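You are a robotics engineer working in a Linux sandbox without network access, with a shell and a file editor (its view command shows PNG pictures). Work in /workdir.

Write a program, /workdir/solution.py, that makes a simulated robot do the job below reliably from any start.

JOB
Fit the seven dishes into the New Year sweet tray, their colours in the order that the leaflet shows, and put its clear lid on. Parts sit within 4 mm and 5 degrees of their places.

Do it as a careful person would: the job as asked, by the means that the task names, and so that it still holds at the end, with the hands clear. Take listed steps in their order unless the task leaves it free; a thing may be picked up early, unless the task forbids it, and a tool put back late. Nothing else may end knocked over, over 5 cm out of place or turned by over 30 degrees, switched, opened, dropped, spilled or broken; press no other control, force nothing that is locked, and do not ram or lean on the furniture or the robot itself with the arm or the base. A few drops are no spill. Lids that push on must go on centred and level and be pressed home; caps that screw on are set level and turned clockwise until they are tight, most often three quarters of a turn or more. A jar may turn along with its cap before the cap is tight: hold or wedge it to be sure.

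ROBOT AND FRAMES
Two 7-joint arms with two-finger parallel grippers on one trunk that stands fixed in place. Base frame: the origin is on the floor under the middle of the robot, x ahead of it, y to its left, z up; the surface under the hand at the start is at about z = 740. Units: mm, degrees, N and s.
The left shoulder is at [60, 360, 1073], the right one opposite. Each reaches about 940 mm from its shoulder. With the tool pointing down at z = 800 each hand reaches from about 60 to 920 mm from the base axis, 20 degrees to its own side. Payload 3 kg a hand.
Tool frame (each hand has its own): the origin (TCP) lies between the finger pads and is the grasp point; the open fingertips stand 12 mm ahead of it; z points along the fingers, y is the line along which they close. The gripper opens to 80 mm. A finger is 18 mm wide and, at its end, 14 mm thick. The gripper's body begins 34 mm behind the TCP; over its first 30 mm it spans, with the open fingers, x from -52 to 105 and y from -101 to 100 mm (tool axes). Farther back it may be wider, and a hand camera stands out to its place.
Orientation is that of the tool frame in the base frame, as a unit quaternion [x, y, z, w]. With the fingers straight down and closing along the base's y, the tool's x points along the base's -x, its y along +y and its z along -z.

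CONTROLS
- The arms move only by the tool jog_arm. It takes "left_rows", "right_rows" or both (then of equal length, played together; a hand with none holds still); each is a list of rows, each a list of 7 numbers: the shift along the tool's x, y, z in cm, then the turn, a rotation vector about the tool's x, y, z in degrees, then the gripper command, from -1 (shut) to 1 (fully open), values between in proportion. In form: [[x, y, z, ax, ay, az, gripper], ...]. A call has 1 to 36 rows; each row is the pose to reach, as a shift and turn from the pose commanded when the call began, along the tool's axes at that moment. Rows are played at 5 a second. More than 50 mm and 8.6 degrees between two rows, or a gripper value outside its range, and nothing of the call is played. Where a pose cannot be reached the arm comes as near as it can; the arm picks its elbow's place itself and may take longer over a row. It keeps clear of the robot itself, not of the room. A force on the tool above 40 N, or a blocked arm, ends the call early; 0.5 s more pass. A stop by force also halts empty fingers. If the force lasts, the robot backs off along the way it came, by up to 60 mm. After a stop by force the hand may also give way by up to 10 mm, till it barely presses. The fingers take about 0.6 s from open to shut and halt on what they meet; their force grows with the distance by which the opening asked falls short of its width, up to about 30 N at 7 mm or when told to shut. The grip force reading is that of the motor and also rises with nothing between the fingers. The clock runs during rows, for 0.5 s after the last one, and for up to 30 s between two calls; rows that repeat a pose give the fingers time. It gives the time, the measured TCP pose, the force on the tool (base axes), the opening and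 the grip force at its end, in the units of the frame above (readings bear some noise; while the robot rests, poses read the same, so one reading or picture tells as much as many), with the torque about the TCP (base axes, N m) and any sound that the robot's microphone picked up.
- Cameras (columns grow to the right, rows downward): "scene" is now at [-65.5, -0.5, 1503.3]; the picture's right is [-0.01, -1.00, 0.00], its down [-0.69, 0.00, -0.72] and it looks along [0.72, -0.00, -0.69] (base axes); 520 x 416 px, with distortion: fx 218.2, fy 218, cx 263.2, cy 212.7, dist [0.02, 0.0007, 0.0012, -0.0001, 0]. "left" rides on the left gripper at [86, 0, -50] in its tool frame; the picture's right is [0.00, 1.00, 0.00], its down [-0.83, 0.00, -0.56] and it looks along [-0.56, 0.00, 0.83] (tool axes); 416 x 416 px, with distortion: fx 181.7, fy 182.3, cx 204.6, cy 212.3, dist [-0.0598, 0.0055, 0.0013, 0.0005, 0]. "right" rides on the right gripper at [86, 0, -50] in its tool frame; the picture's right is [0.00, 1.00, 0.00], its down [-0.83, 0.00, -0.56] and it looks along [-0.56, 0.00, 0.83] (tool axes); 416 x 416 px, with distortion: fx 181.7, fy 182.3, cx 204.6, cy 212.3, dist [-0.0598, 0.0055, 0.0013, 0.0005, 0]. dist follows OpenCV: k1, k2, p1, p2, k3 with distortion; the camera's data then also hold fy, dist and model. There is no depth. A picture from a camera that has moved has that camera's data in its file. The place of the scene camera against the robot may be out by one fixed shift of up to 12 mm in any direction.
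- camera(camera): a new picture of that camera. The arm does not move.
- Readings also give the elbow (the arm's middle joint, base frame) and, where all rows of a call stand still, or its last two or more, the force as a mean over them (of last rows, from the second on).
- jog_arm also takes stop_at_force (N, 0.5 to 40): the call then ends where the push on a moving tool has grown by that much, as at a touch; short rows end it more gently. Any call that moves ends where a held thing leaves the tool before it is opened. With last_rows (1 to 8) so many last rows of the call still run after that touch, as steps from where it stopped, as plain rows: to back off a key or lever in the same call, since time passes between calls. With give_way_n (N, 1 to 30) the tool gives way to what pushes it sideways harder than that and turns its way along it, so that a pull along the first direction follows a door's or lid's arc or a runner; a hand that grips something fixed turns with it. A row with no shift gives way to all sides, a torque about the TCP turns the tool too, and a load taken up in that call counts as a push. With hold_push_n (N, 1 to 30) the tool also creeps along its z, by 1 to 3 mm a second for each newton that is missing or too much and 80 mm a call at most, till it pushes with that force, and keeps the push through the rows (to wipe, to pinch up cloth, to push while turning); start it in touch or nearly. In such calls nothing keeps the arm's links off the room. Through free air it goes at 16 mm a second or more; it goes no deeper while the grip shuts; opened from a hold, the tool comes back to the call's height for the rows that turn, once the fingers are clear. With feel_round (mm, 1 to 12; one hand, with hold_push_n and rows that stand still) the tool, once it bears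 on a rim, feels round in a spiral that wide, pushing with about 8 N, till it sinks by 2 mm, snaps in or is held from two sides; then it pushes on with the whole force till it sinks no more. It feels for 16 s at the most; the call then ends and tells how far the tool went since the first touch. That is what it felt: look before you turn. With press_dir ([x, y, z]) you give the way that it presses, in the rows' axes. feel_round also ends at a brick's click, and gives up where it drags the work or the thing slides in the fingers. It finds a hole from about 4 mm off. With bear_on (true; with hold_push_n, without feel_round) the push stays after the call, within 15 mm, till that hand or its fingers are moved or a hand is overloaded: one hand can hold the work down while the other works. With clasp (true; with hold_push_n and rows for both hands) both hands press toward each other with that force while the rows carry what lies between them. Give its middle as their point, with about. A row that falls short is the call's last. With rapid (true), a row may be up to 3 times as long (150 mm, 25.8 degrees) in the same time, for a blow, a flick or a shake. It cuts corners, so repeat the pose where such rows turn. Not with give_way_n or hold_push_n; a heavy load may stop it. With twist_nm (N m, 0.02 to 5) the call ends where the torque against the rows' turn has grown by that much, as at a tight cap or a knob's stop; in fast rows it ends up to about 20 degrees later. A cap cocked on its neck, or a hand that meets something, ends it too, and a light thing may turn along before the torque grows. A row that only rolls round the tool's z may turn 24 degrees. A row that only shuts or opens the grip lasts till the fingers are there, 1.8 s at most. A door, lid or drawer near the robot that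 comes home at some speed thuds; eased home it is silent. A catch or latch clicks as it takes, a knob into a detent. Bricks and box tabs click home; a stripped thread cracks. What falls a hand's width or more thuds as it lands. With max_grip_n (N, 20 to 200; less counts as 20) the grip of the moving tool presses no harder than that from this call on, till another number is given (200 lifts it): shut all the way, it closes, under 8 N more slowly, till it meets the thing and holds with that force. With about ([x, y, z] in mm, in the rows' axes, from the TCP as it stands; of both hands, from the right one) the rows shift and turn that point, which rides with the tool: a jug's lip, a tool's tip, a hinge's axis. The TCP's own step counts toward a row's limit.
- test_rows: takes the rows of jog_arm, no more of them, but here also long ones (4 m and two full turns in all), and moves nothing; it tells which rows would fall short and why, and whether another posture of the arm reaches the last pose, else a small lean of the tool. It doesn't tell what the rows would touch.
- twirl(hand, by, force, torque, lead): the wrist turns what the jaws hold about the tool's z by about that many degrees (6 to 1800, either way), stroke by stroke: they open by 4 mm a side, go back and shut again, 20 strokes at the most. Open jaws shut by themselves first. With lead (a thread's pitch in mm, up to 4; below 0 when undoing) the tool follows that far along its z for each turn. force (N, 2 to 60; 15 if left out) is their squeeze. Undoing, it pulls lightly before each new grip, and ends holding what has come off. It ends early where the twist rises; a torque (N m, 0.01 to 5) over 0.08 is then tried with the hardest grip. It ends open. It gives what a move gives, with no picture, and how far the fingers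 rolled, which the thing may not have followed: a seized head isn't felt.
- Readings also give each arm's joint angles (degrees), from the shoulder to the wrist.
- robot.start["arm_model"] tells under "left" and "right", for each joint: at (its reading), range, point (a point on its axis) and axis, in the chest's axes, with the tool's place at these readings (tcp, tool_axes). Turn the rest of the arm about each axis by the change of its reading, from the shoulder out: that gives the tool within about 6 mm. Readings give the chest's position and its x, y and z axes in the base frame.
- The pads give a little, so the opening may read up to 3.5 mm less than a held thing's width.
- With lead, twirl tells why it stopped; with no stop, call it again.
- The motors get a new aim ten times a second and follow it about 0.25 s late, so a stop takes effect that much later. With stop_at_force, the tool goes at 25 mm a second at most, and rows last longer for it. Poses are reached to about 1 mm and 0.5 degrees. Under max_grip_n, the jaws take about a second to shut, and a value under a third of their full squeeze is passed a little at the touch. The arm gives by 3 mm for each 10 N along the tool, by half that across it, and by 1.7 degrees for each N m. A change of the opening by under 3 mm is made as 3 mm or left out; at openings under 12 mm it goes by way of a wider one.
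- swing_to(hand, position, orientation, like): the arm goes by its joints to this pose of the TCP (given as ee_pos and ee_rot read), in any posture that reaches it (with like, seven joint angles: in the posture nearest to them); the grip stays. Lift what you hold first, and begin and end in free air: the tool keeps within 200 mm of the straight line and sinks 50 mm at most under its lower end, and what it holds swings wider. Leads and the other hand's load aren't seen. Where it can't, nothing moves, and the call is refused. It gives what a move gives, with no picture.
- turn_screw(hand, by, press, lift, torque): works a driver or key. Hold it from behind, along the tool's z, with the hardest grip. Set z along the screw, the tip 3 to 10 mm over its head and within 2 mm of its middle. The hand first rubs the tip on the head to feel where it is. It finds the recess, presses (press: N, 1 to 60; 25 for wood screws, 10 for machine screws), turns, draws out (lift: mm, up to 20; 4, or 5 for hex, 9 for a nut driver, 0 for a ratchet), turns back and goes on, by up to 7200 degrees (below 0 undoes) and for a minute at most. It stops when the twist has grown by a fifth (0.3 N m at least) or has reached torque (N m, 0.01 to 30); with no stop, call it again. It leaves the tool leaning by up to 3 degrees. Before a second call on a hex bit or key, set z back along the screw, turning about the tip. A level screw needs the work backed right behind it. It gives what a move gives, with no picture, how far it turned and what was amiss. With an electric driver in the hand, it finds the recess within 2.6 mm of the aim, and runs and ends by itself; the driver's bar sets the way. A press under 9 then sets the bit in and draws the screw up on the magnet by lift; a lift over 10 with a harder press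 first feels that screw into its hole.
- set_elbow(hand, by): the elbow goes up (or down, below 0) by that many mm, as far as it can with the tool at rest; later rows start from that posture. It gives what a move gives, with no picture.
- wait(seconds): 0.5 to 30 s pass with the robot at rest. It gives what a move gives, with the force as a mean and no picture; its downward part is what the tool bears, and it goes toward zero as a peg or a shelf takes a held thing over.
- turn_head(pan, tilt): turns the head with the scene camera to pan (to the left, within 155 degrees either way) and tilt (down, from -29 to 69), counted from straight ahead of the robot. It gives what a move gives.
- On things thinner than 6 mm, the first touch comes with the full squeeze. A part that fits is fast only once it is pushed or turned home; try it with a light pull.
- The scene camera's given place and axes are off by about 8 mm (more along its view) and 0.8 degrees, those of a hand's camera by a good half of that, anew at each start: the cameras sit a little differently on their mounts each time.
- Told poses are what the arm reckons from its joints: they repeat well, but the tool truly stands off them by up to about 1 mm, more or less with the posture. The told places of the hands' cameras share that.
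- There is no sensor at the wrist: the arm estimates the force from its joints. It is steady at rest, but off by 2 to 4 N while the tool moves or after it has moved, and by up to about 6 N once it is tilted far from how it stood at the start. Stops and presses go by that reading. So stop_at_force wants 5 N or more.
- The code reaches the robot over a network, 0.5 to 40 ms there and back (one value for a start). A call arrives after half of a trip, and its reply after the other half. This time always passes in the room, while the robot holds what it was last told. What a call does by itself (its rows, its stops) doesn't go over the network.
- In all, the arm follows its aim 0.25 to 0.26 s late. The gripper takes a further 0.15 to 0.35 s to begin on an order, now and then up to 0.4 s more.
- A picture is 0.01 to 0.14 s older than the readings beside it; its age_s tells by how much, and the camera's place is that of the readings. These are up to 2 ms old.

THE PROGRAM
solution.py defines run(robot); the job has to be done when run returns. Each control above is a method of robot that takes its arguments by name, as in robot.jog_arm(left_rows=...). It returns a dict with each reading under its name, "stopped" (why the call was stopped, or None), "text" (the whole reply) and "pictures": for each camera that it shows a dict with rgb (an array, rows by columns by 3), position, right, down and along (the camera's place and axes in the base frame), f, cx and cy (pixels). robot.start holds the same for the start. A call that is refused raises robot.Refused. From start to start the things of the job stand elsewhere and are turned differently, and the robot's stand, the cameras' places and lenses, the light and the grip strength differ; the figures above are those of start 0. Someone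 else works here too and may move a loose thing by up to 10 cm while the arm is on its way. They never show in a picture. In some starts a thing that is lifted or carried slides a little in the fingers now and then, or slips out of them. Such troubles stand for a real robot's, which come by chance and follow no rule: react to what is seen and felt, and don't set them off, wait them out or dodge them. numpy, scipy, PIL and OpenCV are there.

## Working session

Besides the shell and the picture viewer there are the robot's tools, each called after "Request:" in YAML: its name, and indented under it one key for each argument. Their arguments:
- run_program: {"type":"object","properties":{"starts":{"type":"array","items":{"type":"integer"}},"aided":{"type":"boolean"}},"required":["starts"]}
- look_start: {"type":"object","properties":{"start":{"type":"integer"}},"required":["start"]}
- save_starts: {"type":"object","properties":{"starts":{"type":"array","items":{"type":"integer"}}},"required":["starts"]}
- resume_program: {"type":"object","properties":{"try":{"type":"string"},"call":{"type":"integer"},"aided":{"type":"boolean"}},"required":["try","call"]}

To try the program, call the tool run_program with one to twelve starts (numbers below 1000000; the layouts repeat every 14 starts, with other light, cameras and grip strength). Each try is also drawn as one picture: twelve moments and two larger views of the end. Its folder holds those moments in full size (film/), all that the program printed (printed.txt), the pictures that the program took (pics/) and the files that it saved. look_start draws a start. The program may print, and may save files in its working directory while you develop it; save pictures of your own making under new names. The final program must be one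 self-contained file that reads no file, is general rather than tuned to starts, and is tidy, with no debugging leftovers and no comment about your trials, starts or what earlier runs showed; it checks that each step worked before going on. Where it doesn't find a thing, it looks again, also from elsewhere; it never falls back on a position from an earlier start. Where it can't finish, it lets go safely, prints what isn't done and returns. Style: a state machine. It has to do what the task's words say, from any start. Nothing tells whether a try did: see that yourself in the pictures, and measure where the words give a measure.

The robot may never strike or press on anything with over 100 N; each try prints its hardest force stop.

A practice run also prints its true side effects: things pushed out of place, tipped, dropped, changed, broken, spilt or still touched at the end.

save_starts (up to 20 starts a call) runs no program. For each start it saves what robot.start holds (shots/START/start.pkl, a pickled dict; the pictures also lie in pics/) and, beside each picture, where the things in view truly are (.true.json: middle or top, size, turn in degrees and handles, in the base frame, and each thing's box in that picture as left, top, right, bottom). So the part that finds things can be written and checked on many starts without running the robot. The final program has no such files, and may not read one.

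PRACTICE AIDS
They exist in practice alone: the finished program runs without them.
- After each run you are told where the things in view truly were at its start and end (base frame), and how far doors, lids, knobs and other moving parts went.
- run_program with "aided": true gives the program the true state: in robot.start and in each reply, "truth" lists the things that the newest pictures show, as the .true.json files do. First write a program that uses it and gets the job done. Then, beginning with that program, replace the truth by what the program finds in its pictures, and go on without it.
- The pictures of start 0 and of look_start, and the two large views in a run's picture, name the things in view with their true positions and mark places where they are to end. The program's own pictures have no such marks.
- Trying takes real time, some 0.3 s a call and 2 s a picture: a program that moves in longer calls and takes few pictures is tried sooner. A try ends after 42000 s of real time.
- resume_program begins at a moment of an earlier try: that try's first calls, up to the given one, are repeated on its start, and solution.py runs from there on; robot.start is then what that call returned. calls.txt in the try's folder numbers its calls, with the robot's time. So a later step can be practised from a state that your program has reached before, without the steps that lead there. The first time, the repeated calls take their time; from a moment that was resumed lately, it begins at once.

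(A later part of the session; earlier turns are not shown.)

View /workdir/m.png

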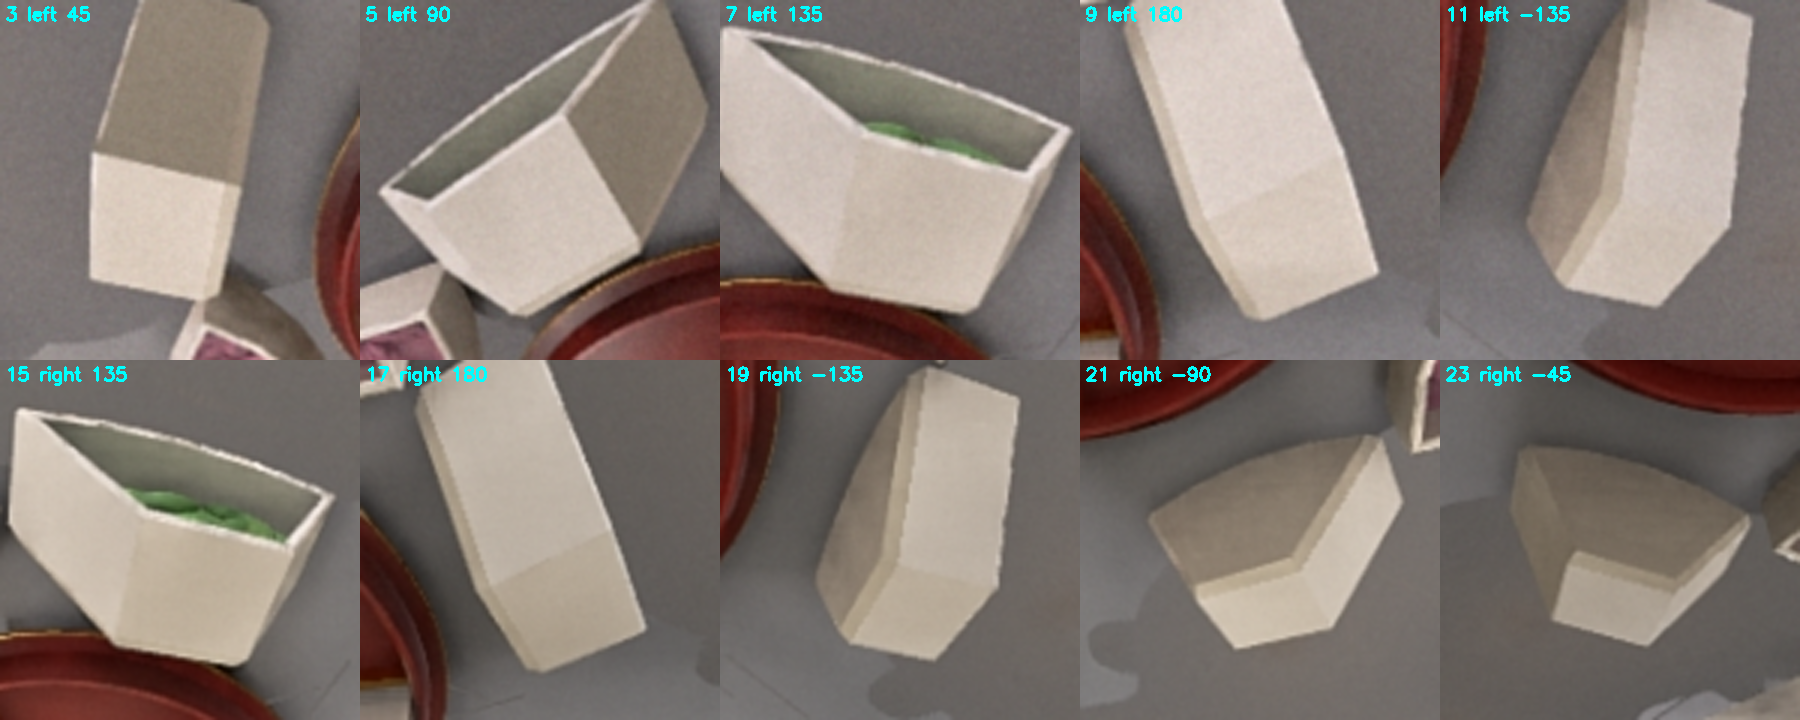

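```bash
cd /workdir && cat build.sh && wc -l src/*.py && cat src/1_geometry.py src/2_vision.py
```

```text
#!/bin/sh
# ./build.sh [dev [stress "(p,max per part,last n poses)" [seed]]]
cd /workdir
python - "$1" "${2:-(0,0,0)}" "${3:-0}" <<'P'
import glob,sys
s='\n\n\n'.join(open(f).read().strip('\n') for f in sorted(glob.glob('src/*.py')))+'\n'
if sys.argv[1]=='dev': s+=open('dev/trace.py').read().replace('@STRESS@',sys.argv[2]).replace('@SEED@',sys.argv[3])
open('solution.py','w').write(s); compile(s,'s','exec')
P
  133 src/1_geometry.py
  629 src/2_vision.py
  244 src/3_planning.py
  270 src/4_scene.py
   70 src/5_hand.py
  334 src/6_job.py
 1680 total
"""Fits seven dishes into the New Year sweet tray as its leaflet shows, and puts the lid on.

The parts are found by fitting their outlines to the hand cameras' pictures. Each dish is
pinched by a wall, since the tray has no room for fingers around it. The job runs as a state
machine (class Job). Units: mm, degrees, N. Poses are 4 x 4 matrices in the base frame.
"""
import contextlib
import itertools
from dataclasses import dataclass

import cv2
import numpy as np
from scipy.optimize import least_squares, linear_sum_assignment
from scipy.spatial.transform import Rotation, Slerp

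# ------------------------------------------------------------------ measures of the parts
TABLE = 740.0
DISH_HEIGHT, RIM_HEIGHT, RIM_RADIUS, SWEETS_HEIGHT = 33.0, 31.5, 1.3, 21.0
SLOT_RADIUS = 64.0                  # from the tray's middle to the middle of an outer dish
TRAY_RADIUS, TRAY_FLOOR, TRAY_HEIGHT = 107.0, 9.0, 23.0
TRAY_WALL_INSIDE, TRAY_WALL_MIDDLE = 95.5, 98.3
TRAY_PROFILE = ((107.5, 6.0), (107.5, 8.5), (100.5, 17.0), (98.0, 23.0))    # radius, height
RIDGE_SECTION = np.array([(-1.0, 9.0), (1.0, 9.0), (1.0, 15.5), (0.0, 18.5), (-1.0, 15.5)])
RIDGE_APOTHEM = 31.8
LID_RADIUS, LID_PLATE, LID_HEIGHT, LID_SEAT = 105.0, 42.0, 66.0, 9.0
KNOB_PROFILE = ((11.0, 45.0), (11.0, 62.0), (7.0, 66.0))
KNOB_MIDDLE = 56.0
LID_BAND, LID_SHOULDER = (105.7, 2.2), (104.7, 37.7)        # radius, height
LEAFLET_WIDTH, LEAFLET_LENGTH, LEAFLET_LEAN, LEAFLET_FOOT = 420.0, 297.0, 30.0, 6.0
PLAN_MIDDLE, PLAN_RADIUS = (151.5, 63.0, 0.0), 45.5     # the leaflet's view from above

UP = np.array([0.0, 0.0, 1.0])


# ------------------------------------------------------------------ geometry
def unit(vectors):
    return vectors / np.maximum(np.linalg.norm(vectors, axis=-1, keepdims=True), 1e-9)


def wrap(angle, period=360.0):
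    return (angle + period / 2) % period - period / 2


def heading(angle):
    """The level unit vector (or vectors) at that angle from the x axis."""
    angle = np.radians(angle)
    return np.stack([np.cos(angle), np.sin(angle), np.zeros_like(angle)], -1)


def bearing(vector):
    return np.degrees(np.arctan2(vector[..., 1], vector[..., 0]))


def screw(values):
    """The pose made of a shift and a rotation vector."""
    matrix = np.eye(4)
    matrix[:3, :3] = cv2.Rodrigues(np.radians(np.asarray(values[3:6], float)))[0]
    matrix[:3, 3] = values[:3]
    return matrix


def level(x=0.0, y=0.0, z=0.0, yaw=0.0):
    return screw([x, y, z, 0.0, 0.0, yaw])


def raised(pose, height):
    return level(z=height) @ pose


def inverse(pose):
    return np.linalg.inv(pose)


def placed(pose, points):
    """Points given in the frame of a pose (or of each of several), in the outer frame."""
    shift = pose[:3, 3] if pose.ndim == 2 else pose[..., None, :3, 3]
    return points @ pose[..., :3, :3].swapaxes(-1, -2) + shift


def yaw_of(pose):
    return bearing(pose[..., :3, 0])


def tilt_of(pose):
    return np.degrees(np.arccos(np.clip(abs(pose[2, 2]), 0.0, 1.0)))


def turn_between(first, second):
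    return np.degrees(Rotation.from_matrix(first[:3, :3].T @ second[:3, :3]).magnitude())


def apart(first, second):
    """The level distance between two poses."""
    return np.linalg.norm(first[:2, 3] - second[:2, 3])


def flattened(pose, z):
    return level(pose[0, 3], pose[1, 3], z, yaw_of(pose))


def circle(radius, z, count):
    return heading(np.arange(count) * 360.0 / count) * radius + UP * z


def cross_level(eye, points, z):
    """Where the lines of sight from the eye to the points pass the height z."""
    rays = points - eye
    return eye + rays * ((z - eye[2]) / np.minimum(rays[:, 2], -1e-6))[:, None]


def convex_hull(points):
    """The hull of level points, counter-clockwise."""
    return cv2.convexHull(np.float32(points[:, :2]))[:, 0].astype(float)


def depth_inside(polygon, points):
    """How far the points lie inside a convex, counter-clockwise polygon."""
    sides = unit(np.roll(polygon, -1, 0) - polygon)
    offsets = points[..., None, :2] - polygon
    return (sides[:, 0] * offsets[..., 1] - sides[:, 1] * offsets[..., 0]).min(-1)


def along_sides(starts, ends, spacing, margin):
    """Evenly spread points on straight sides, and the sides' directions there."""
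    points, tangents = [], []
    for start, end in zip(starts, ends):
        length = np.linalg.norm(end - start)
        steps = np.linspace(margin, length - margin, int((length - 2 * margin) / spacing) + 1)
        points.append(start + unit(end - start) * steps[:, None])
        tangents.append(np.tile(unit(end - start), (len(steps), 1)))
    return np.vstack(points), np.vstack(tangents)


# ------------------------------------------------------------------ pictures
CHANNELS = LIGHT, WARM, GOLD, BRASS = range(4)      # the ways in which a picture is read
WEAKEST_EDGE = 3.0


class Picture:
    """A hand camera's picture, with the pose and the opening of that hand."""

    def __init__(self, data, tool, opening, mount):
        self.rgb = np.asarray(data["rgb"], np.float32)
        self.tool = tool
        self.focal = np.array([data["f"], data.get("fy", data["f"])])
        self.centre = np.array([data["cx"], data["cy"]])
        self.distortion = np.asarray(data.get("dist", np.zeros(5)), float)
        self.told = np.eye(4)
        axes = np.array([data["right"], data["down"], data["along"]], float).T
        self.told[:3, :3] = Rotation.from_matrix(axes).as_matrix()
        self.told[:3, 3] = data["position"]
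        self.set_mount(mount)
        self.balanced = self.rgb / self._colour_cast()
        red, green, blue = self.balanced.transpose(2, 0, 1)
        smooth = cv2.GaussianBlur(green + blue, (0, 0), 1.0)
        self.channels = [cv2.GaussianBlur(channel, (0, 0), 0.5) for channel in (
            self.rgb.mean(2), red - blue, 200.0 * (green - blue) / (smooth + 20.0), 0.4 * red - blue)]
        self.gripper = self.cover(self._gripper_solids(opening))

    def set_mount(self, mount):
        """Corrects the told pose of the camera by the error of its mount."""
        self.camera = self.told @ screw(mount)
        self.eye = self.camera[:3, 3]

    def _colour_cast(self):
        """The commonest nearly grey colour, which is the table's."""
        pixels = cv2.blur(self.rgb, (5, 5))[:-50:3, ::3].reshape(-1, 3) + 1.0
        pixels = pixels[(pixels.max(1) < 240) & (pixels.min(1) > 25)]
        ratios = np.log(pixels[:, [0, 2]] / pixels[:, [1]])
        counts, bins, _ = np.histogram2d(*ratios.T, bins=50, range=[[-0.45, 0.45]] * 2)
        peak = np.unravel_index(cv2.GaussianBlur(counts, (0, 0), 1.0).argmax(), counts.shape)
        red, blue = np.exp(bins[list(peak)] + (bins[1] - bins[0]) / 2)
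        return np.float32([red, 1.0, blue])

    def _gripper_solids(self, opening):
        def block(*levels):
            return np.array([(x, y, z) for half, ys, z in levels for x in (-half, half) for y in ys])

        pad = block((9.5, (0, 14), 12), (9.5, (0, 17), -6))
        link = block((9.5, (6, 17), 0), (10, (8, 27), -22), (12, (6, 32), -36))
        fingers = [(part + [0, opening / 2, 0]) * [1, side, 1]
                   for part in (pad, link) for side in (-1, 1)]
        body = [block((24, (y, y + 25), -36), (34, (y, y + 25), -55)) for y in range(-100, 100, 25)]
        return [placed(self.tool, solid) for solid in fingers + body]

    def project(self, points):
        local = (points - self.eye) @ self.camera[:3, :3]
        flat = local[..., :2] / np.maximum(local[..., 2:], 1.0)
        flat = flat * np.minimum(1.0, 2.2 / np.linalg.norm(flat + 1e-9, axis=-1, keepdims=True))
        x, y = flat[..., 0], flat[..., 1]
        square = x * x + y * y
        k1, k2, p1, p2, k3 = self.distortion
        radial = 1 + square * (k1 + square * (k2 + square * k3))
        bent = np.stack([x * radial + 2 * p1 * x * y + p2 * (square + 2 * x * x),
                         y * radial + p1 * (square + 2 * y * y) + 2 * p2 * x * y], -1)
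        return bent * self.focal + self.centre

    def cover(self, solids):
        """The mask of the pixels on or beside these convex solids."""
        mask = np.zeros(self.rgb.shape[:2], np.uint8)
        for solid in solids:
            cv2.fillConvexPoly(mask, cv2.convexHull(np.int32(np.round(self.project(solid)))), 1)
        return cv2.dilate(mask, cv2.getStructuringElement(cv2.MORPH_ELLIPSE, (7, 7))) > 0

    def shows(self, pixels, covered=None):
        """Which pixels lie in the picture, off the gripper and off the covered mask."""
        height, width = self.gripper.shape
        columns = np.clip(np.round(pixels[..., 0]), 0, width - 1).astype(int)
        rows = np.clip(np.round(pixels[..., 1]), 0, height - 1).astype(int)
        hidden = self.gripper if covered is None else self.gripper | covered
        inside = (columns > 3) & (columns < width - 4) & (rows > 3) & (rows < height - 4)
        return inside & ~hidden[rows, columns]

    @staticmethod
    def sample(image, pixels):
        """The image's values at a two-dimensional array of pixels."""
        return cv2.remap(image, np.float32(pixels), None, cv2.INTER_LINEAR,
                         borderMode=cv2.BORDER_REPLICATE)

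    def colour(self, points, covered=None):
        """The median colour of those points that are in view, or None."""
        pixels = self.project(points)
        pixels = pixels[self.shows(pixels, covered)]
        if len(pixels) < 8:
            return None
        values = self.sample(self.balanced, pixels[None])[0]
        sound = self.sample(self.rgb, pixels[None])[0].max(1) < 245
        return np.median(values[sound] if sound.sum() >= 8 else values, 0)


def saturation(rgb):
    return 1.0 - (rgb.min(-1) + 8.0) / (rgb.max(-1) + 8.0)


def hue(rgb):
    red, green, blue = np.moveaxis(rgb, -1, 0)
    return np.degrees(np.arctan2(np.sqrt(3) * (green - blue), 2 * red - green - blue))


def colour_gap(first, second):
    return np.hypot(wrap(hue(first) - hue(second)), 25 * (saturation(first) - saturation(second)))


# ------------------------------------------------------------------ outlines of the parts
# An outline is an array with one row for each edge point, in the frame of its part: the point,
# the edge's direction, the direction in which the channel's value rises, and that channel.
def edges(points, tangents, rising, channel):
    return np.column_stack([points, tangents, rising, np.full(len(points), channel)])


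def swept_edges(eye, points, tangents, section, channel):
    """Both silhouettes of a bar with that cross-section, which runs through the points."""
    across = np.cross(UP, tangents)
    corners = points[:, None] + across[:, None] * section[:, :1] + UP * section[:, 1:]
    sideways = unit(np.cross(corners.mean(1) - eye, tangents))
    spread = (unit(corners - eye) * sideways[:, None]).sum(-1)
    rows = np.arange(len(points))
    return np.vstack([edges(corners[rows, spread.argmin(1)], tangents, sideways, channel),
                      edges(corners[rows, spread.argmax(1)], tangents, -sideways, channel)])


def turned_edges(eye, profile, count, channel):
    """The silhouette of a round part, made of the outermost arcs of its profile's circles."""
    found = []
    for radius, z in profile:
        points = circle(radius, z, count)
        outermost = np.ones(count, bool)
        for other, height in profile:
            outermost &= np.linalg.norm(cross_level(eye, points, height)[:, :2], axis=1) > other - 1e-3
        outward = circle(1.0, 0.0, count)[outermost]
        found.append(edges(points[outermost], np.cross(UP, outward), -outward, channel))
    return found


class DishShape:
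    """A thin-walled dish. Its frame stands in the middle of its foot."""

    def __init__(self, corners, period):
        self.corners = np.asarray(corners, float)
        self.period = period
        foot = np.column_stack([self.corners, np.zeros(len(corners))])
        self.sides = foot, np.roll(foot, -1, 0)
        self.rim, self.tangents = along_sides(*self.sides, 3.5, 3.0)
        self.rim += UP * RIM_HEIGHT
        outside = foot + unit(foot) * 1.6
        self.solids = [np.vstack([outside, outside + UP * DISH_HEIGHT])]
        grid = np.mgrid[-45:46:2, -45:46:2, 0:1].reshape(3, -1).T
        self.sweets = grid[depth_inside(self.corners, grid) > 5] + UP * SWEETS_HEIGHT

    def outline(self, eye):
        return swept_edges(eye, self.rim, self.tangents, circle(RIM_RADIUS, 0, 16)[:, :2], LIGHT)

    def lifted_outline(self, eye):
        """Seen from near by, a wall that faces the eye ends at its foot rather than at its rim."""
        outward = np.cross(self.tangents, UP)
        facing = (unit(eye - self.rim) * outward).sum(1) > 0.12
        rims = self.outline(eye)
        blended = np.tile(facing, 2) & ((rims[:, 6:9] * np.tile(outward, (2, 1))).sum(1) < 0)
        feet = edges(self.rim - UP * RIM_HEIGHT + outward * RIM_RADIUS, self.tangents, -outward, LIGHT)
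        return np.vstack([rims[~blended], feet[facing]])

    def colour(self, picture, pose, covered=None):
        eye = placed(inverse(pose), picture.eye)
        visible = depth_inside(self.corners, cross_level(eye, self.sweets, DISH_HEIGHT)) > 4
        return picture.colour(placed(pose, self.sweets[visible]), covered)


SECTOR = DishShape(np.array([(35.6, -16.2), (81.8, -42.9), (89.7, -22.4), (92.45, 0.0), (89.7, 22.4),
                             (81.8, 42.9), (35.6, 16.2)]) - [SLOT_RADIUS, 0.0], 360.0)
HEXAGON = DishShape(heading(np.arange(30.0, 360.0, 60.0))[:, :2] * 28.0 / np.cos(np.pi / 6), 60.0)


def tray_outline(eye):
    """The tray's silhouette and its ridges. Its x axis runs through an outer compartment."""
    spokes = heading(np.arange(30.0, 360.0, 60.0))
    hub = spokes * RIDGE_APOTHEM / np.cos(np.pi / 6)
    points, tangents = along_sides(np.vstack([hub, hub]),
                                   np.vstack([np.roll(hub, -1, 0), spokes * 90.0]), 5.0, 6.0)
    ridges = swept_edges(eye, points, tangents, RIDGE_SECTION, GOLD)
    over_wall = np.linalg.norm(cross_level(eye, ridges[:, :3], TRAY_HEIGHT)[:, :2], axis=1)
    return np.vstack(turned_edges(eye, TRAY_PROFILE, 120, WARM)
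                     + [ridges[over_wall < TRAY_WALL_INSIDE - 3]])


def knob_outline(eye):
    """The silhouette of the lid's knob. The lid's frame stands in the middle of its foot."""
    (radius, low), (_, high), _ = KNOB_PROFILE
    swing = np.degrees(np.arccos(min(1.0, radius / np.linalg.norm(eye[:2]))))
< truncated lines 346-493 >
...elf.GRID, np.full(self.GRID.shape[:2], self.z)])
        self.pixels = picture.project(points)
        distance = np.linalg.norm(points - picture.eye, axis=-1)
        self.valid = (picture.shows(self.pixels, covered) & (distance < 520)
                      & (picture.eye[2] - self.z > 0.38 * distance))
        self.rgb = picture.sample(picture.balanced, self.pixels)
        self.coloured = np.clip((saturation(self.rgb) - 0.12) / 0.15, 0, 1) * self.valid

    def mean_within(self, values, inner, outer, least):
        """The mean of the visible values in a ring about each cell; 0 if too little is seen."""
        size = int(outer / self.CELL)
        radii = np.hypot(*np.mgrid[-size:size + 1, -size:size + 1]) * self.CELL
        kernel = np.float32((radii >= inner) & (radii <= outer))
        total, count = (cv2.filter2D(np.float32(layer), -1, kernel / kernel.sum(),
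                                     borderType=cv2.BORDER_CONSTANT)
                        for layer in (values * self.valid, self.valid))
        return total / np.maximum(count, least)

    def peaks(self, scores, least, distance, count):
        """The cells of the highest scores that lie at least that distance apart."""
        scores = np.float32(scores)
        for _ in range(count):
            row, column = np.unravel_index(scores.argmax(), scores.shape)
            if scores[row, column] < least:
                return
            yield row, column
            cv2.circle(scores, (int(column), int(row)), int(distance / self.CELL), 0.0, -1)


@dataclass
class Sighting:
    shape: DishShape
    pose: np.ndarray
    colour: np.ndarray
    quality: float


def rim_scores(view, shape, rows, columns):
    """For each of these cells, how well a rim fits about it, and at which yaw."""
    white = cv2.GaussianBlur(np.log(view.rgb.min(2) + 15.0), (0, 0), 0.5)
    border = 30
    lines = []
    for x, y, _ in heading(np.arange(0.0, 180.0, 15.0)) * 5.0 / view.CELL:
        beside = (cv2.warpAffine(white, np.float32([[1, 0, side * y], [0, 1, side * x]]),
                                 white.shape[::-1]) for side in (-1, 1))
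        line = sum(np.clip((white - other) / 0.25, -0.3, 1) for other in beside) / 2
        lines.append(np.pad(np.where(view.valid, line, 0.3), border))
    lines = np.array(lines)
    yaws = np.arange(0.0, shape.period, 4.0)
    scores = []
    for yaw in yaws:
        cells = np.round(placed(level(yaw=yaw), shape.rim[::2]) / view.CELL).astype(int) + border
        ways = np.round((bearing(shape.tangents[::2]) + yaw + 90) / 15).astype(int) % 12
        scores.append(lines[ways, rows[:, None] + cells[:, 0], columns[:, None] + cells[:, 1]].mean(1))
    return np.max(scores, 0), yaws[np.argmax(scores, 0)]


def find_dishes(picture, covered=None, foot=0.0):
    """The dishes that stand with their feet at that height over the table."""
    view = TableView(picture, foot + RIM_HEIGHT, covered)
    rows, columns = np.nonzero(view.mean_within(view.coloured, 0, 26, 0.6) > 0.12)
    if not len(rows):
        return []
    found = []
    for shape in (SECTOR, HEXAGON):
        scores, yaws = np.zeros((2, *view.valid.shape))
        scores[rows, columns], yaws[rows, columns] = rim_scores(view, shape, rows, columns)
        for cell in view.peaks(scores, 0.42, 12, 16):
            guess = level(*view.GRID[cell], TABLE + foot, yaws[cell])
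            fit = fit_outline(picture, shape.outline, guess, (6, 6, 2.5, 0.1, 0.1, 6), covered,
                              reaches=(3, 2.5, 2))
            colour = shape.colour(picture, fit.pose, covered)
            rim = picture.colour(placed(fit.pose, shape.rim), covered)
            if (fit.support > 0.55 and fit.match.share_in_view > 0.7 and colour is not None
                    and saturation(colour) > 0.13 and saturation(rim) < 0.35):
                quality = fit.support * np.sqrt(fit.match.share_in_view) * (0.5 + scores[cell] / 2)
                found.append(Sighting(shape, fit.pose, colour, quality))
    return distinct(found)


def distinct(sightings):
    """Of sightings that overlap, the best one."""
    kept = []
    for sighting in sorted(sightings, key=lambda each: -each.quality):
        if all(apart(sighting.pose, other.pose) > 45 for other in kept):
            kept.append(sighting)
    return kept


def fit_loose(picture, shape, guess):
    """Fits a dish that may stand at any height and aslant."""
    for reaches in ((8, 5, 3), (4, 2.5, 2)):
        fit = fit_outline(picture, shape.outline, guess, LOOSE, None, guess @ level(z=RIM_HEIGHT), reaches)
        guess = fit.pose
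    return fit


def aslant_guesses(picture, shape, colour):
    """Poses in which a dish of that colour may lie aslant or on top of other things."""
    white = np.log(picture.balanced.min(2) + 15.0)
    lines = cv2.morphologyEx(cv2.GaussianBlur(white, (0, 0), 0.8), cv2.MORPH_TOPHAT,
                             cv2.getStructuringElement(cv2.MORPH_ELLIPSE, (9, 9)))
    lines = cv2.GaussianBlur(np.clip(lines / 0.25, 0, 1) * (saturation(picture.balanced) < 0.3), (0, 0), 2.0)
    view = TableView(picture, 45.0)
    alike = view.coloured * (abs(wrap(hue(view.rgb) - hue(colour))) < 14.0)
    ringed = view.mean_within(picture.sample(lines, view.pixels), 18, 46, 0.6)
    cells = list(view.peaks((view.mean_within(alike, 0, 8, 0.6) > 0.6) * ringed, 0.02, 5, 90))
    if not cells:
        return []
    leans = [screw(np.r_[0, 0, 0, tilt * axis]) for tilt, count in ((0, 1), (17, 6), (34, 10), (51, 12))
             for axis in circle(1.0, 0.0, count)]
    turns = np.array([lean @ level(z=-RIM_HEIGHT, yaw=yaw)
                      for lean in leans for yaw in np.arange(0.0, shape.period, 10.0)])
    rims = placed(turns, shape.rim[::3])
    seeds = np.array([np.r_[view.GRID[cell], view.z] for cell in cells])
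    middles = np.vstack([cross_level(picture.eye, seeds, TABLE + height) for height in (36.0, 54.0, 72.0)])
    scores = np.array([picture.sample(lines, picture.project(rims + middle)).mean(1) for middle in middles])
    return [level(*middles[scores[:, turn].argmax()]) @ turns[turn] for turn in np.argsort(-scores.max(0))[:14]]


def find_tray(picture, covered=None):
    """The best fit of the tray: a large red disc."""
    view = TableView(picture, 14.0, covered)
    red = np.clip((view.rgb[..., 0] / (view.rgb[..., 1:].max(2) + 5) - 1.3) / 0.4, 0, 1)
    scores = view.mean_within(red, 70, 102, 0.6) - view.mean_within(red, 112, 130, 0.6)
    fits = []
    for cell in view.peaks(scores, 0.3, 60, 2):
        guess = level(*view.GRID[cell], TABLE)
        centred = fit_outline(picture, tray_outline, guess, STANDING[:5] + (0.1,), covered,
                              reaches=(12, 6, 3)).pose
        fits += [fit_outline(picture, tray_outline, centred @ level(yaw=yaw), (3, 3, 2.5, 0.1, 0.1, 6),
                             covered, reaches=(4, 2.5, 2)) for yaw in np.arange(0.0, 60.0, 6.0)]
    fits = [fit for fit in fits if fit.support > 0.55 and fit.match.share_in_view > 0.3]
    return max(fits, key=lambda fit: fit.support, default=None)


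def golden_spots(picture):
    """Points on the lines of sight to small, vividly golden spots, such as the lid's knob."""
    view = TableView(picture, KNOB_MIDDLE + 10.0)
    golden = (np.clip((saturation(view.rgb) - 0.3) / 0.2, 0, 1) * (abs(hue(view.rgb) - 35.0) < 25.0))
    scores = view.mean_within(golden, 0, 8, 0.9) - 2 * view.mean_within(golden, 22, 32, 0.5)
    return [np.r_[view.GRID[cell], view.z] for cell in view.peaks(scores, 0.4, 30, 6)]


def fit_knob(picture, spot, rise=0.0):
    """The fit of a knob that shows at that spot, for a level lid that far over the table; or None."""
    knob = cross_level(picture.eye, spot[None], TABLE + rise + KNOB_MIDDLE)[0]
    fit = fit_outline(picture, knob_outline, level(*(knob - UP * KNOB_MIDDLE)), (8, 8, 0.5, 0.1, 0.1, 0.1))
    return fit if fit.support > 0.62 and fit.match.share_in_view > 0.7 else None


def lid_scores(picture, poses):
    """How well the picture shows the lid's golden band and its faint shoulder at these poses."""
    def across(image, radius, z, steps):
        pixels = picture.project(placed(poses, circle(radius, z, 72)))
        outward = unit(pixels - pixels.mean(1, keepdims=True))
        return picture.shows(pixels), *(picture.sample(image, pixels + step * outward) for step in steps)

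    def mean(values, seen):
        return (values * seen).sum(1) / np.maximum(seen.sum(1), seen.shape[1] / 2)

    red, _, blue = cv2.GaussianBlur(picture.balanced + 10.0, (0, 0), 0.8).transpose(2, 0, 1)
    seen, inner, middle, outer = across(np.log(red / blue), *LID_BAND, (-2.5, 0.0, 2.5))
    band = mean(np.clip(middle - np.maximum(inner, outer), -0.02, 0.06) + 0.006, seen)
    seen, inner, outer = across(np.log(picture.channels[LIGHT] + 10.0), *LID_SHOULDER, (-1.0, 1.0))
    return band + mean(np.clip(outer - inner, 0.0, 0.06) - 0.01, seen)


def lid_about(picture, knobs, yaw):
    """The pose of a lid that hangs, leans or stands with its knob at one of these points; or None."""
    upright = level(z=-KNOB_MIDDLE, yaw=yaw)
    leans = np.array([screw([0, 0, 0, x, y, 0]) for x, y in itertools.product(range(-17, 18), repeat=2)
                      if np.hypot(x, y) < 17.5]) @ upright
    poses = np.vstack([level(*knob) @ leans for knob in knobs])
    poses = poses[placed(poses, circle(LID_RADIUS, 0.0, 24))[..., 2].min(1) > TABLE - 4.0]
    scores = lid_scores(picture, poses)
    if scores.max() < 0.012:
        return None
    pose = poses[scores.argmax()]
    return pose if tilt_of(pose) > 2.5 else level(*placed(pose, UP * KNOB_MIDDLE)) @ upright


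def find_lid(picture, guess):
    """The pose of the lid, at whatever height and lean; or None."""
    spots = [placed(guess, UP * KNOB_MIDDLE)] + golden_spots(picture)
    fit = best_of(fit_knob(picture, spot, rise) for spot in spots for rise in (0.0, 12.0, 24.0))
    if fit is None:
        return None
    sight = placed(fit.pose, UP[None] * KNOB_MIDDLE)
    knobs = [cross_level(picture.eye, sight, TABLE + KNOB_MIDDLE + rise)[0] for rise in np.arange(0.0, 33.0, 1.5)]
    pose = lid_about(picture, knobs, yaw_of(guess))
    if pose is not None and tilt_of(pose) < 1.0 and pose[2, 3] < TABLE + 4.0:
        return level(*(knobs[0] - UP * KNOB_MIDDLE), yaw_of(guess))
    return pose


def find_leaflet(picture):
    """The fit of the leaflet, which stands behind the parts and faces the robot."""
    outline = moved_outline(sheet_outline, SHEET)
    rows = outline(picture.eye)
    light = np.log(cv2.GaussianBlur(picture.channels[LIGHT], (0, 0), 1.0) + 10.0)
    places = np.mgrid[860:1140:7.0, -400:300:7.0, TABLE:TABLE + 1].reshape(3, -1).T
    guesses = []
    for yaw in np.arange(-120.0, -59.0, 3.0):
        inside, outside = (
            picture.project(places[:, None] + placed(level(yaw=yaw), rows[:, :3] + step * rows[:, 6:9]))
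            for step in (6.0, -6.0))
        contrast = picture.sample(light, inside) - picture.sample(light, outside)
        scores = (np.clip(contrast, -0.2, 0.2) * picture.shows(inside) * picture.shows(outside)).mean(1)
        guesses.append((scores.max(), level(*places[scores.argmax()], yaw)))
    fits = [fit_outline(picture, outline, guess, (10, 10, 3, 1, 0.1, 4))
            for _, guess in sorted(guesses, key=lambda each: -each[0])[:3]]
    fits = [fit for fit in fits if fit.support > 0.82 and fit.match.share_in_view > 0.7]
    return max(fits, key=lambda fit: fit.support, default=None)


def leaflet_colours(picture, leaflet):
    """The colours of the six outer dishes in the view from above, counter-clockwise from the right."""
    radii, swings = np.mgrid[0.45:0.76:0.05, -12:13:4].reshape(2, -1)
    return [picture.colour(placed(leaflet @ SHEET,
                                  heading(angle + swings) * radii[:, None] * PLAN_RADIUS + PLAN_MIDDLE))
            for angle in range(0, 360, 60)]


def fit_slipped(picture, outline, guess, freedom, swings, gain):
    """The fit of a part between the fingers, where it may have slid or swung."""
    def fit_from(x, z, swing):
        start = picture.tool @ screw([x, 0, z, 0, swing, 0]) @ inverse(picture.tool) @ guess
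        return fit_outline(picture, outline, start, freedom, frame=picture.tool)

    fit = fit_from(0, 0, 0)
    if fit.support > 0.8:
        return fit
    slipped = best_of(fit_from(*slip) for slip in itertools.product((-6, 0, 6), (0, 5), swings))
    return slipped if slipped.support > fit.support + gain else fit


def fit_held(picture, shape, guess):
    """The pose of the dish or the lid in the hand, or None."""
    if shape is not LID:
        fit = fit_slipped(picture, shape.lifted_outline, guess, PINCHED, range(-24, 25, 8), 0.08)
        return fit.pose if fit.support > 0.5 else None
    fit = fit_slipped(picture, knob_outline, guess, HANGING, [0], 0.2)
    knob = placed(fit.pose if fit.support > 0.5 else guess, UP * KNOB_MIDDLE)
    return lid_about(picture, [knob], yaw_of(guess))


class Calibration:
    """Finds the error of a camera's mount that makes views of one dish from all sides agree."""

    def __init__(self, shape, pose):
        self.shape, self.pose, self.mount = shape, pose, np.zeros(6)
        self.views = []

    def add(self, picture):
        picture.set_mount(self.mount)
        shifts = itertools.product((0.0, -14.0, 14.0), repeat=2)
        guesses = [level(x, y) @ self.pose for x, y in shifts]
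        guesses += [each.pose for each in find_dishes(picture)
                    if each.shape is self.shape and apart(each.pose, self.pose) < 30.0]
        fit = best_of(fit_loose(picture, self.shape, guess) for guess in guesses)
        if fit.support > 0.75:
            self.views.append((picture, fit))
            self._adjust()

    def _adjust(self):
        def misses(values):
            pose, offsets = level(*values[6:8], TABLE, values[8]), values[9:].reshape(-1, 3)
            errors = [values[:6] / MOUNT_ERROR, offsets.ravel() / 0.5]
            for (picture, fit), offset in zip(self.views, offsets):
                picture.set_mount(values[:6])
                errors.append(fit.match.misses(picture, level(*offset) @ pose) * fit.match.weights)
            return np.concatenate(errors)

        values = np.r_[self.mount, self.pose[:2, 3], yaw_of(self.pose), np.zeros(3 * len(self.views))]
        for loss in ("linear", "soft_l1"):
            values = least_squares(misses, values, loss=loss, x_scale="jac", max_nfev=25).x
        self.mount, self.pose = values[:6], level(*values[6:8], TABLE, values[8])

    def agrees(self):
        """Whether the views are enough, and all show the dish at one place."""
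        for picture, _ in self.views:
            picture.set_mount(self.mount)
            fit = fit_outline(picture, self.shape.outline, self.pose, (6, 6, 6, 0.5, 0.5, 3))
            if fit.support < 0.7 or apart(fit.pose, self.pose) > 1.3 or abs(fit.pose[2, 3] - TABLE) > 3.0:
                return False
        return len(self.views) >= 4
```

```bash
cd /workdir; ls dev runs
```

```text
dev:
base.py
crop.py
e1.py
e2.py
e3.py
e4.py
e5.py
e6.py
e7.py
e8.py
e9.py
ed.py
geo.py
lib.py
m1.py
m2.py
m3.py
m4.py
mont.py
mounts.pkl
p1.py
show.py
t1.py
t10.py
t11.py
t12.py
t13.py
t14.py
t15.py
t16.py
t17.py
t18.py
t19.py
t2.py
t20.py
t3.py
t4.py
t5.py
t6.py
t7.py
t8.py
t9.py
trace.py
v1.py
v2.py
v3.py
v4.py
x1.npy
x2.npy

runs:
002_start1
003_start0
004_start0
005_start0
006_start0
010_start29
010_start3
010_start30
010_start37
010_start38
010_start49
010_start52
010_start7
011_start0
012_start0
013_start0
014_start0
015_start0
015_start1
015_start14
015_start28
015_start5
015_start8
016_start5
016_start8
017_start5
017_start8
018_start8
019_start14
019_start15
019_start16
019_start17
019_start18
019_start20
019_start21
019_start23
020_start16
020_start17
020_start23
020_start29
020_start30
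020_start38
020_start56
020_start7
021_start28
021_start37
021_start5
021_start8
022_start5
```

```bash
cd /workdir && sed -n 208,365p src/2_vision.py
```

```text
    period: float


def cylinder(radius, low, high):
    return np.vstack([circle(radius, low, 36), circle(radius, high, 36)])


TRAY = RoundShape(tray_outline, [cylinder(TRAY_RADIUS, 0, TRAY_HEIGHT)], 60.0)
LID = RoundShape(knob_outline, [cylinder(LID_RADIUS, 0, LID_PLATE), cylinder(20.0, LID_PLATE, LID_HEIGHT)], 30.0)
SHEET = screw([0.0, 0.0, LEAFLET_FOOT, 90.0 - LEAFLET_LEAN, 0.0, 0.0])


def sheet_outline(_eye=None):
    """The lower border of the leaflet's sheet and its round view from above."""
    corners = np.array([(-0.5, 0.4, 0), (-0.5, 0, 0), (0.5, 0, 0), (0.5, 0.4, 0)])
    corners = corners * [LEAFLET_WIDTH, LEAFLET_LENGTH, 0]
    points, tangents = along_sides(corners[:-1], corners[1:], 12.0, 6.0)
    outward = circle(1.0, 0.0, 24)
    return np.vstack([edges(points, tangents, np.cross(UP, tangents), LIGHT),
                      edges(outward * PLAN_RADIUS + PLAN_MIDDLE, np.cross(UP, outward), outward, LIGHT)])


def moved_outline(outline, pose):
    """The outline of a part as seen in the frame in which it has that pose."""
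    def in_frame(eye):
        rows = outline(placed(inverse(pose), eye))
        turn = pose[:3, :3].T
        return edges(placed(pose, rows[:, :3]), rows[:, 3:6] @ turn, rows[:, 6:9] @ turn, rows[:, 9])
    return in_frame


# ------------------------------------------------------------------ fitting outlines
@dataclass
class Match:
    """Points of an outline, and the edges that a picture has near them."""
    points: np.ndarray
    pixels: np.ndarray
    normals: np.ndarray
    channels: np.ndarray
    weights: np.ndarray
    share_in_view: float

    def misses(self, picture, pose):
        return ((picture.project(placed(pose, self.points)) - self.pixels) * self.normals).sum(1)


@dataclass
class Fit:
    pose: np.ndarray
    support: float          # the share of the outline in view that lies on edges
    match: Match


def best_of(fits):
    return max(filter(None, fits), key=lambda fit: fit.support * fit.match.share_in_view, default=None)


def match_edges(picture, outline, pose, reach, covered):
    """Looks across the outline for edges up to `reach` pixels away."""
    rows = outline(placed(inverse(pose), picture.eye))
    points, turn = placed(pose, rows[:, :3]), pose[:3, :3].T
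    pixels = picture.project(points)
    along = unit(picture.project(points + rows[:, 3:6] @ turn) - pixels)
    normals = along[:, ::-1] * [1, -1]
    rising = picture.project(points + rows[:, 6:9] @ turn) - pixels
    normals *= np.where((normals * rising).sum(1) < 0, -1, 1)[:, None]
    seen = picture.shows(pixels, covered)
    rows, pixels, along, normals = rows[seen], pixels[seen], along[seen], normals[seen]
    channels = rows[:, 9].astype(int)

    steps = np.arange(-reach - 1, reach + 1.01, 0.5)
    across = pixels[:, None] + normals[:, None] * steps[:, None]
    profiles = np.zeros(across.shape[:2])
    for channel in np.unique(channels):
        own = channels == channel
        for shift in (-1.2, 0.0, 1.2):
            profiles[own] += picture.sample(
                picture.channels[channel], across[own] + along[own, None] * shift) / 3
    slopes = (profiles[:, 2:] - profiles[:, :-2]) / WEAKEST_EDGE
    before, here, after = slopes[:, :-2], slopes[:, 1:-1], slopes[:, 2:]
    steps = steps[2:-2]
    peaks = (here >= before) & (here > after) & (here > 1.0)
    merit = np.where(peaks, np.sqrt(abs(here)) * np.exp(-(steps / reach) ** 2), 0.0)
    best = np.arange(len(rows)), merit.argmax(1)
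    bend = np.minimum(before[best] - 2 * here[best] + after[best], -1e-6)
    offsets = steps[best[1]] + 0.25 * np.clip((before[best] - after[best]) / bend, -1, 1)
    weights = np.where(peaks[best], np.clip(here[best] / 4.0, 0.0, 1.0), 0.0)
    return Match(rows[:, :3], pixels + normals * offsets[:, None], normals, channels, weights,
                 seen.mean())


def fit_outline(picture, outline, guess, freedom, covered=None, frame=None, reaches=(6, 4, 2.5, 2)):
    """Moves a guessed pose until the outline lies on the picture's edges.

    `freedom` tells how far the pose may be off along and about the axes of `frame`. Blur widens
    thin lines, so each channel also gets an offset of its edges.
    """
    frame = guess if frame is None else frame
    local = inverse(frame) @ guess
    stiffness = 1.0 / np.square(np.r_[freedom, [0.3] * len(CHANNELS)])
    values = np.zeros(len(stiffness))
    for reach in reaches:
        match = match_edges(picture, outline, frame @ screw(values) @ local, reach, covered)
        widening = np.eye(len(CHANNELS))[match.channels]

        def misses(trial):
            return match.misses(picture, frame @ screw(trial) @ local) - widening @ trial[6:]

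        errors = misses(values)
        slopes = np.column_stack([(misses(values + 0.01 * step) - errors) / 0.01
                                  for step in np.eye(len(values))[:6]] + [-widening])
        for scale in (reach, reach / 2, reach / 3):
            weighted = slopes.T * match.weights / (1 + (errors / scale) ** 2) ** 2
            change = np.linalg.solve(weighted @ slopes + np.diag(stiffness),
                                     -weighted @ errors - stiffness * values)
            values, errors = values + change, errors + slopes @ change
    hits = (match.weights > 0) & (abs(errors) < 0.9)
    return Fit(frame @ screw(values) @ local, hits.sum() / max(len(hits), 12), match)


STANDING = (15.0, 15.0, 1.0, 0.1, 0.1, 10.0)        # the freedom of a part that stands level
LOOSE = (10.0, 10.0, 8.0, 8.0, 8.0, 10.0)
PINCHED = (4.0, 1.0, 4.0, 2.0, 6.0, 2.0)            # along and about the tool's axes
HANGING = (4.0, 1.0, 4.0, 0.5, 0.5, 0.5)
MOUNT_ERROR = (5.0, 5.0, 8.0, 0.4, 0.4, 0.4)        # along and about the camera's axes


# ------------------------------------------------------------------ searching the table
class TableView:
    """A picture redrawn as a map of the level plane at some height over the table."""
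    CELL = 2.0
    GRID = np.mgrid[400:1100:CELL, -650:600:CELL].transpose(1, 2, 0)

    def __init__(self, picture, height, covered=None):
        self.z = TABLE + height
        points = np.dstack([self.GRID, np.full(self.GRID.shape[:2], self.z)])
        self.pixels = picture.project(points)
        distance = np.linalg.norm(points - picture.eye, axis=-1)
        self.valid = (picture.shows(self.pixels, covered) & (distance < 520)
                      & (picture.eye[2] - self.z > 0.38 * distance))
        self.rgb = picture.sample(picture.balanced, self.pixels)
        self.coloured = np.clip((saturation(self.rgb) - 0.12) / 0.15, 0, 1) * self.valid

    def mean_within(self, values, inner, outer, least):
        """The mean of the visible values in a ring about each cell; 0 if too little is seen."""
        size = int(outer / self.CELL)
        radii = np.hypot(*np.mgrid[-size:size + 1, -size:size + 1]) * self.CELL
        kernel = np.float32((radii >= inner) & (radii <= outer))
        total, count = (cv2.filter2D(np.float32(layer), -1, kernel / kernel.sum(),
                                     borderType=cv2.BORDER_CONSTANT)
                        for layer in (values * self.valid, self.valid))
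        return total / np.maximum(count, least)

    def peaks(self, scores, least, distance, count):
        """The cells of the highest scores that lie at least that distance apart."""
        scores = np.float32(scores)
        for _ in range(count):
            row, column = np.unravel_index(scores.argmax(), scores.shape)
```

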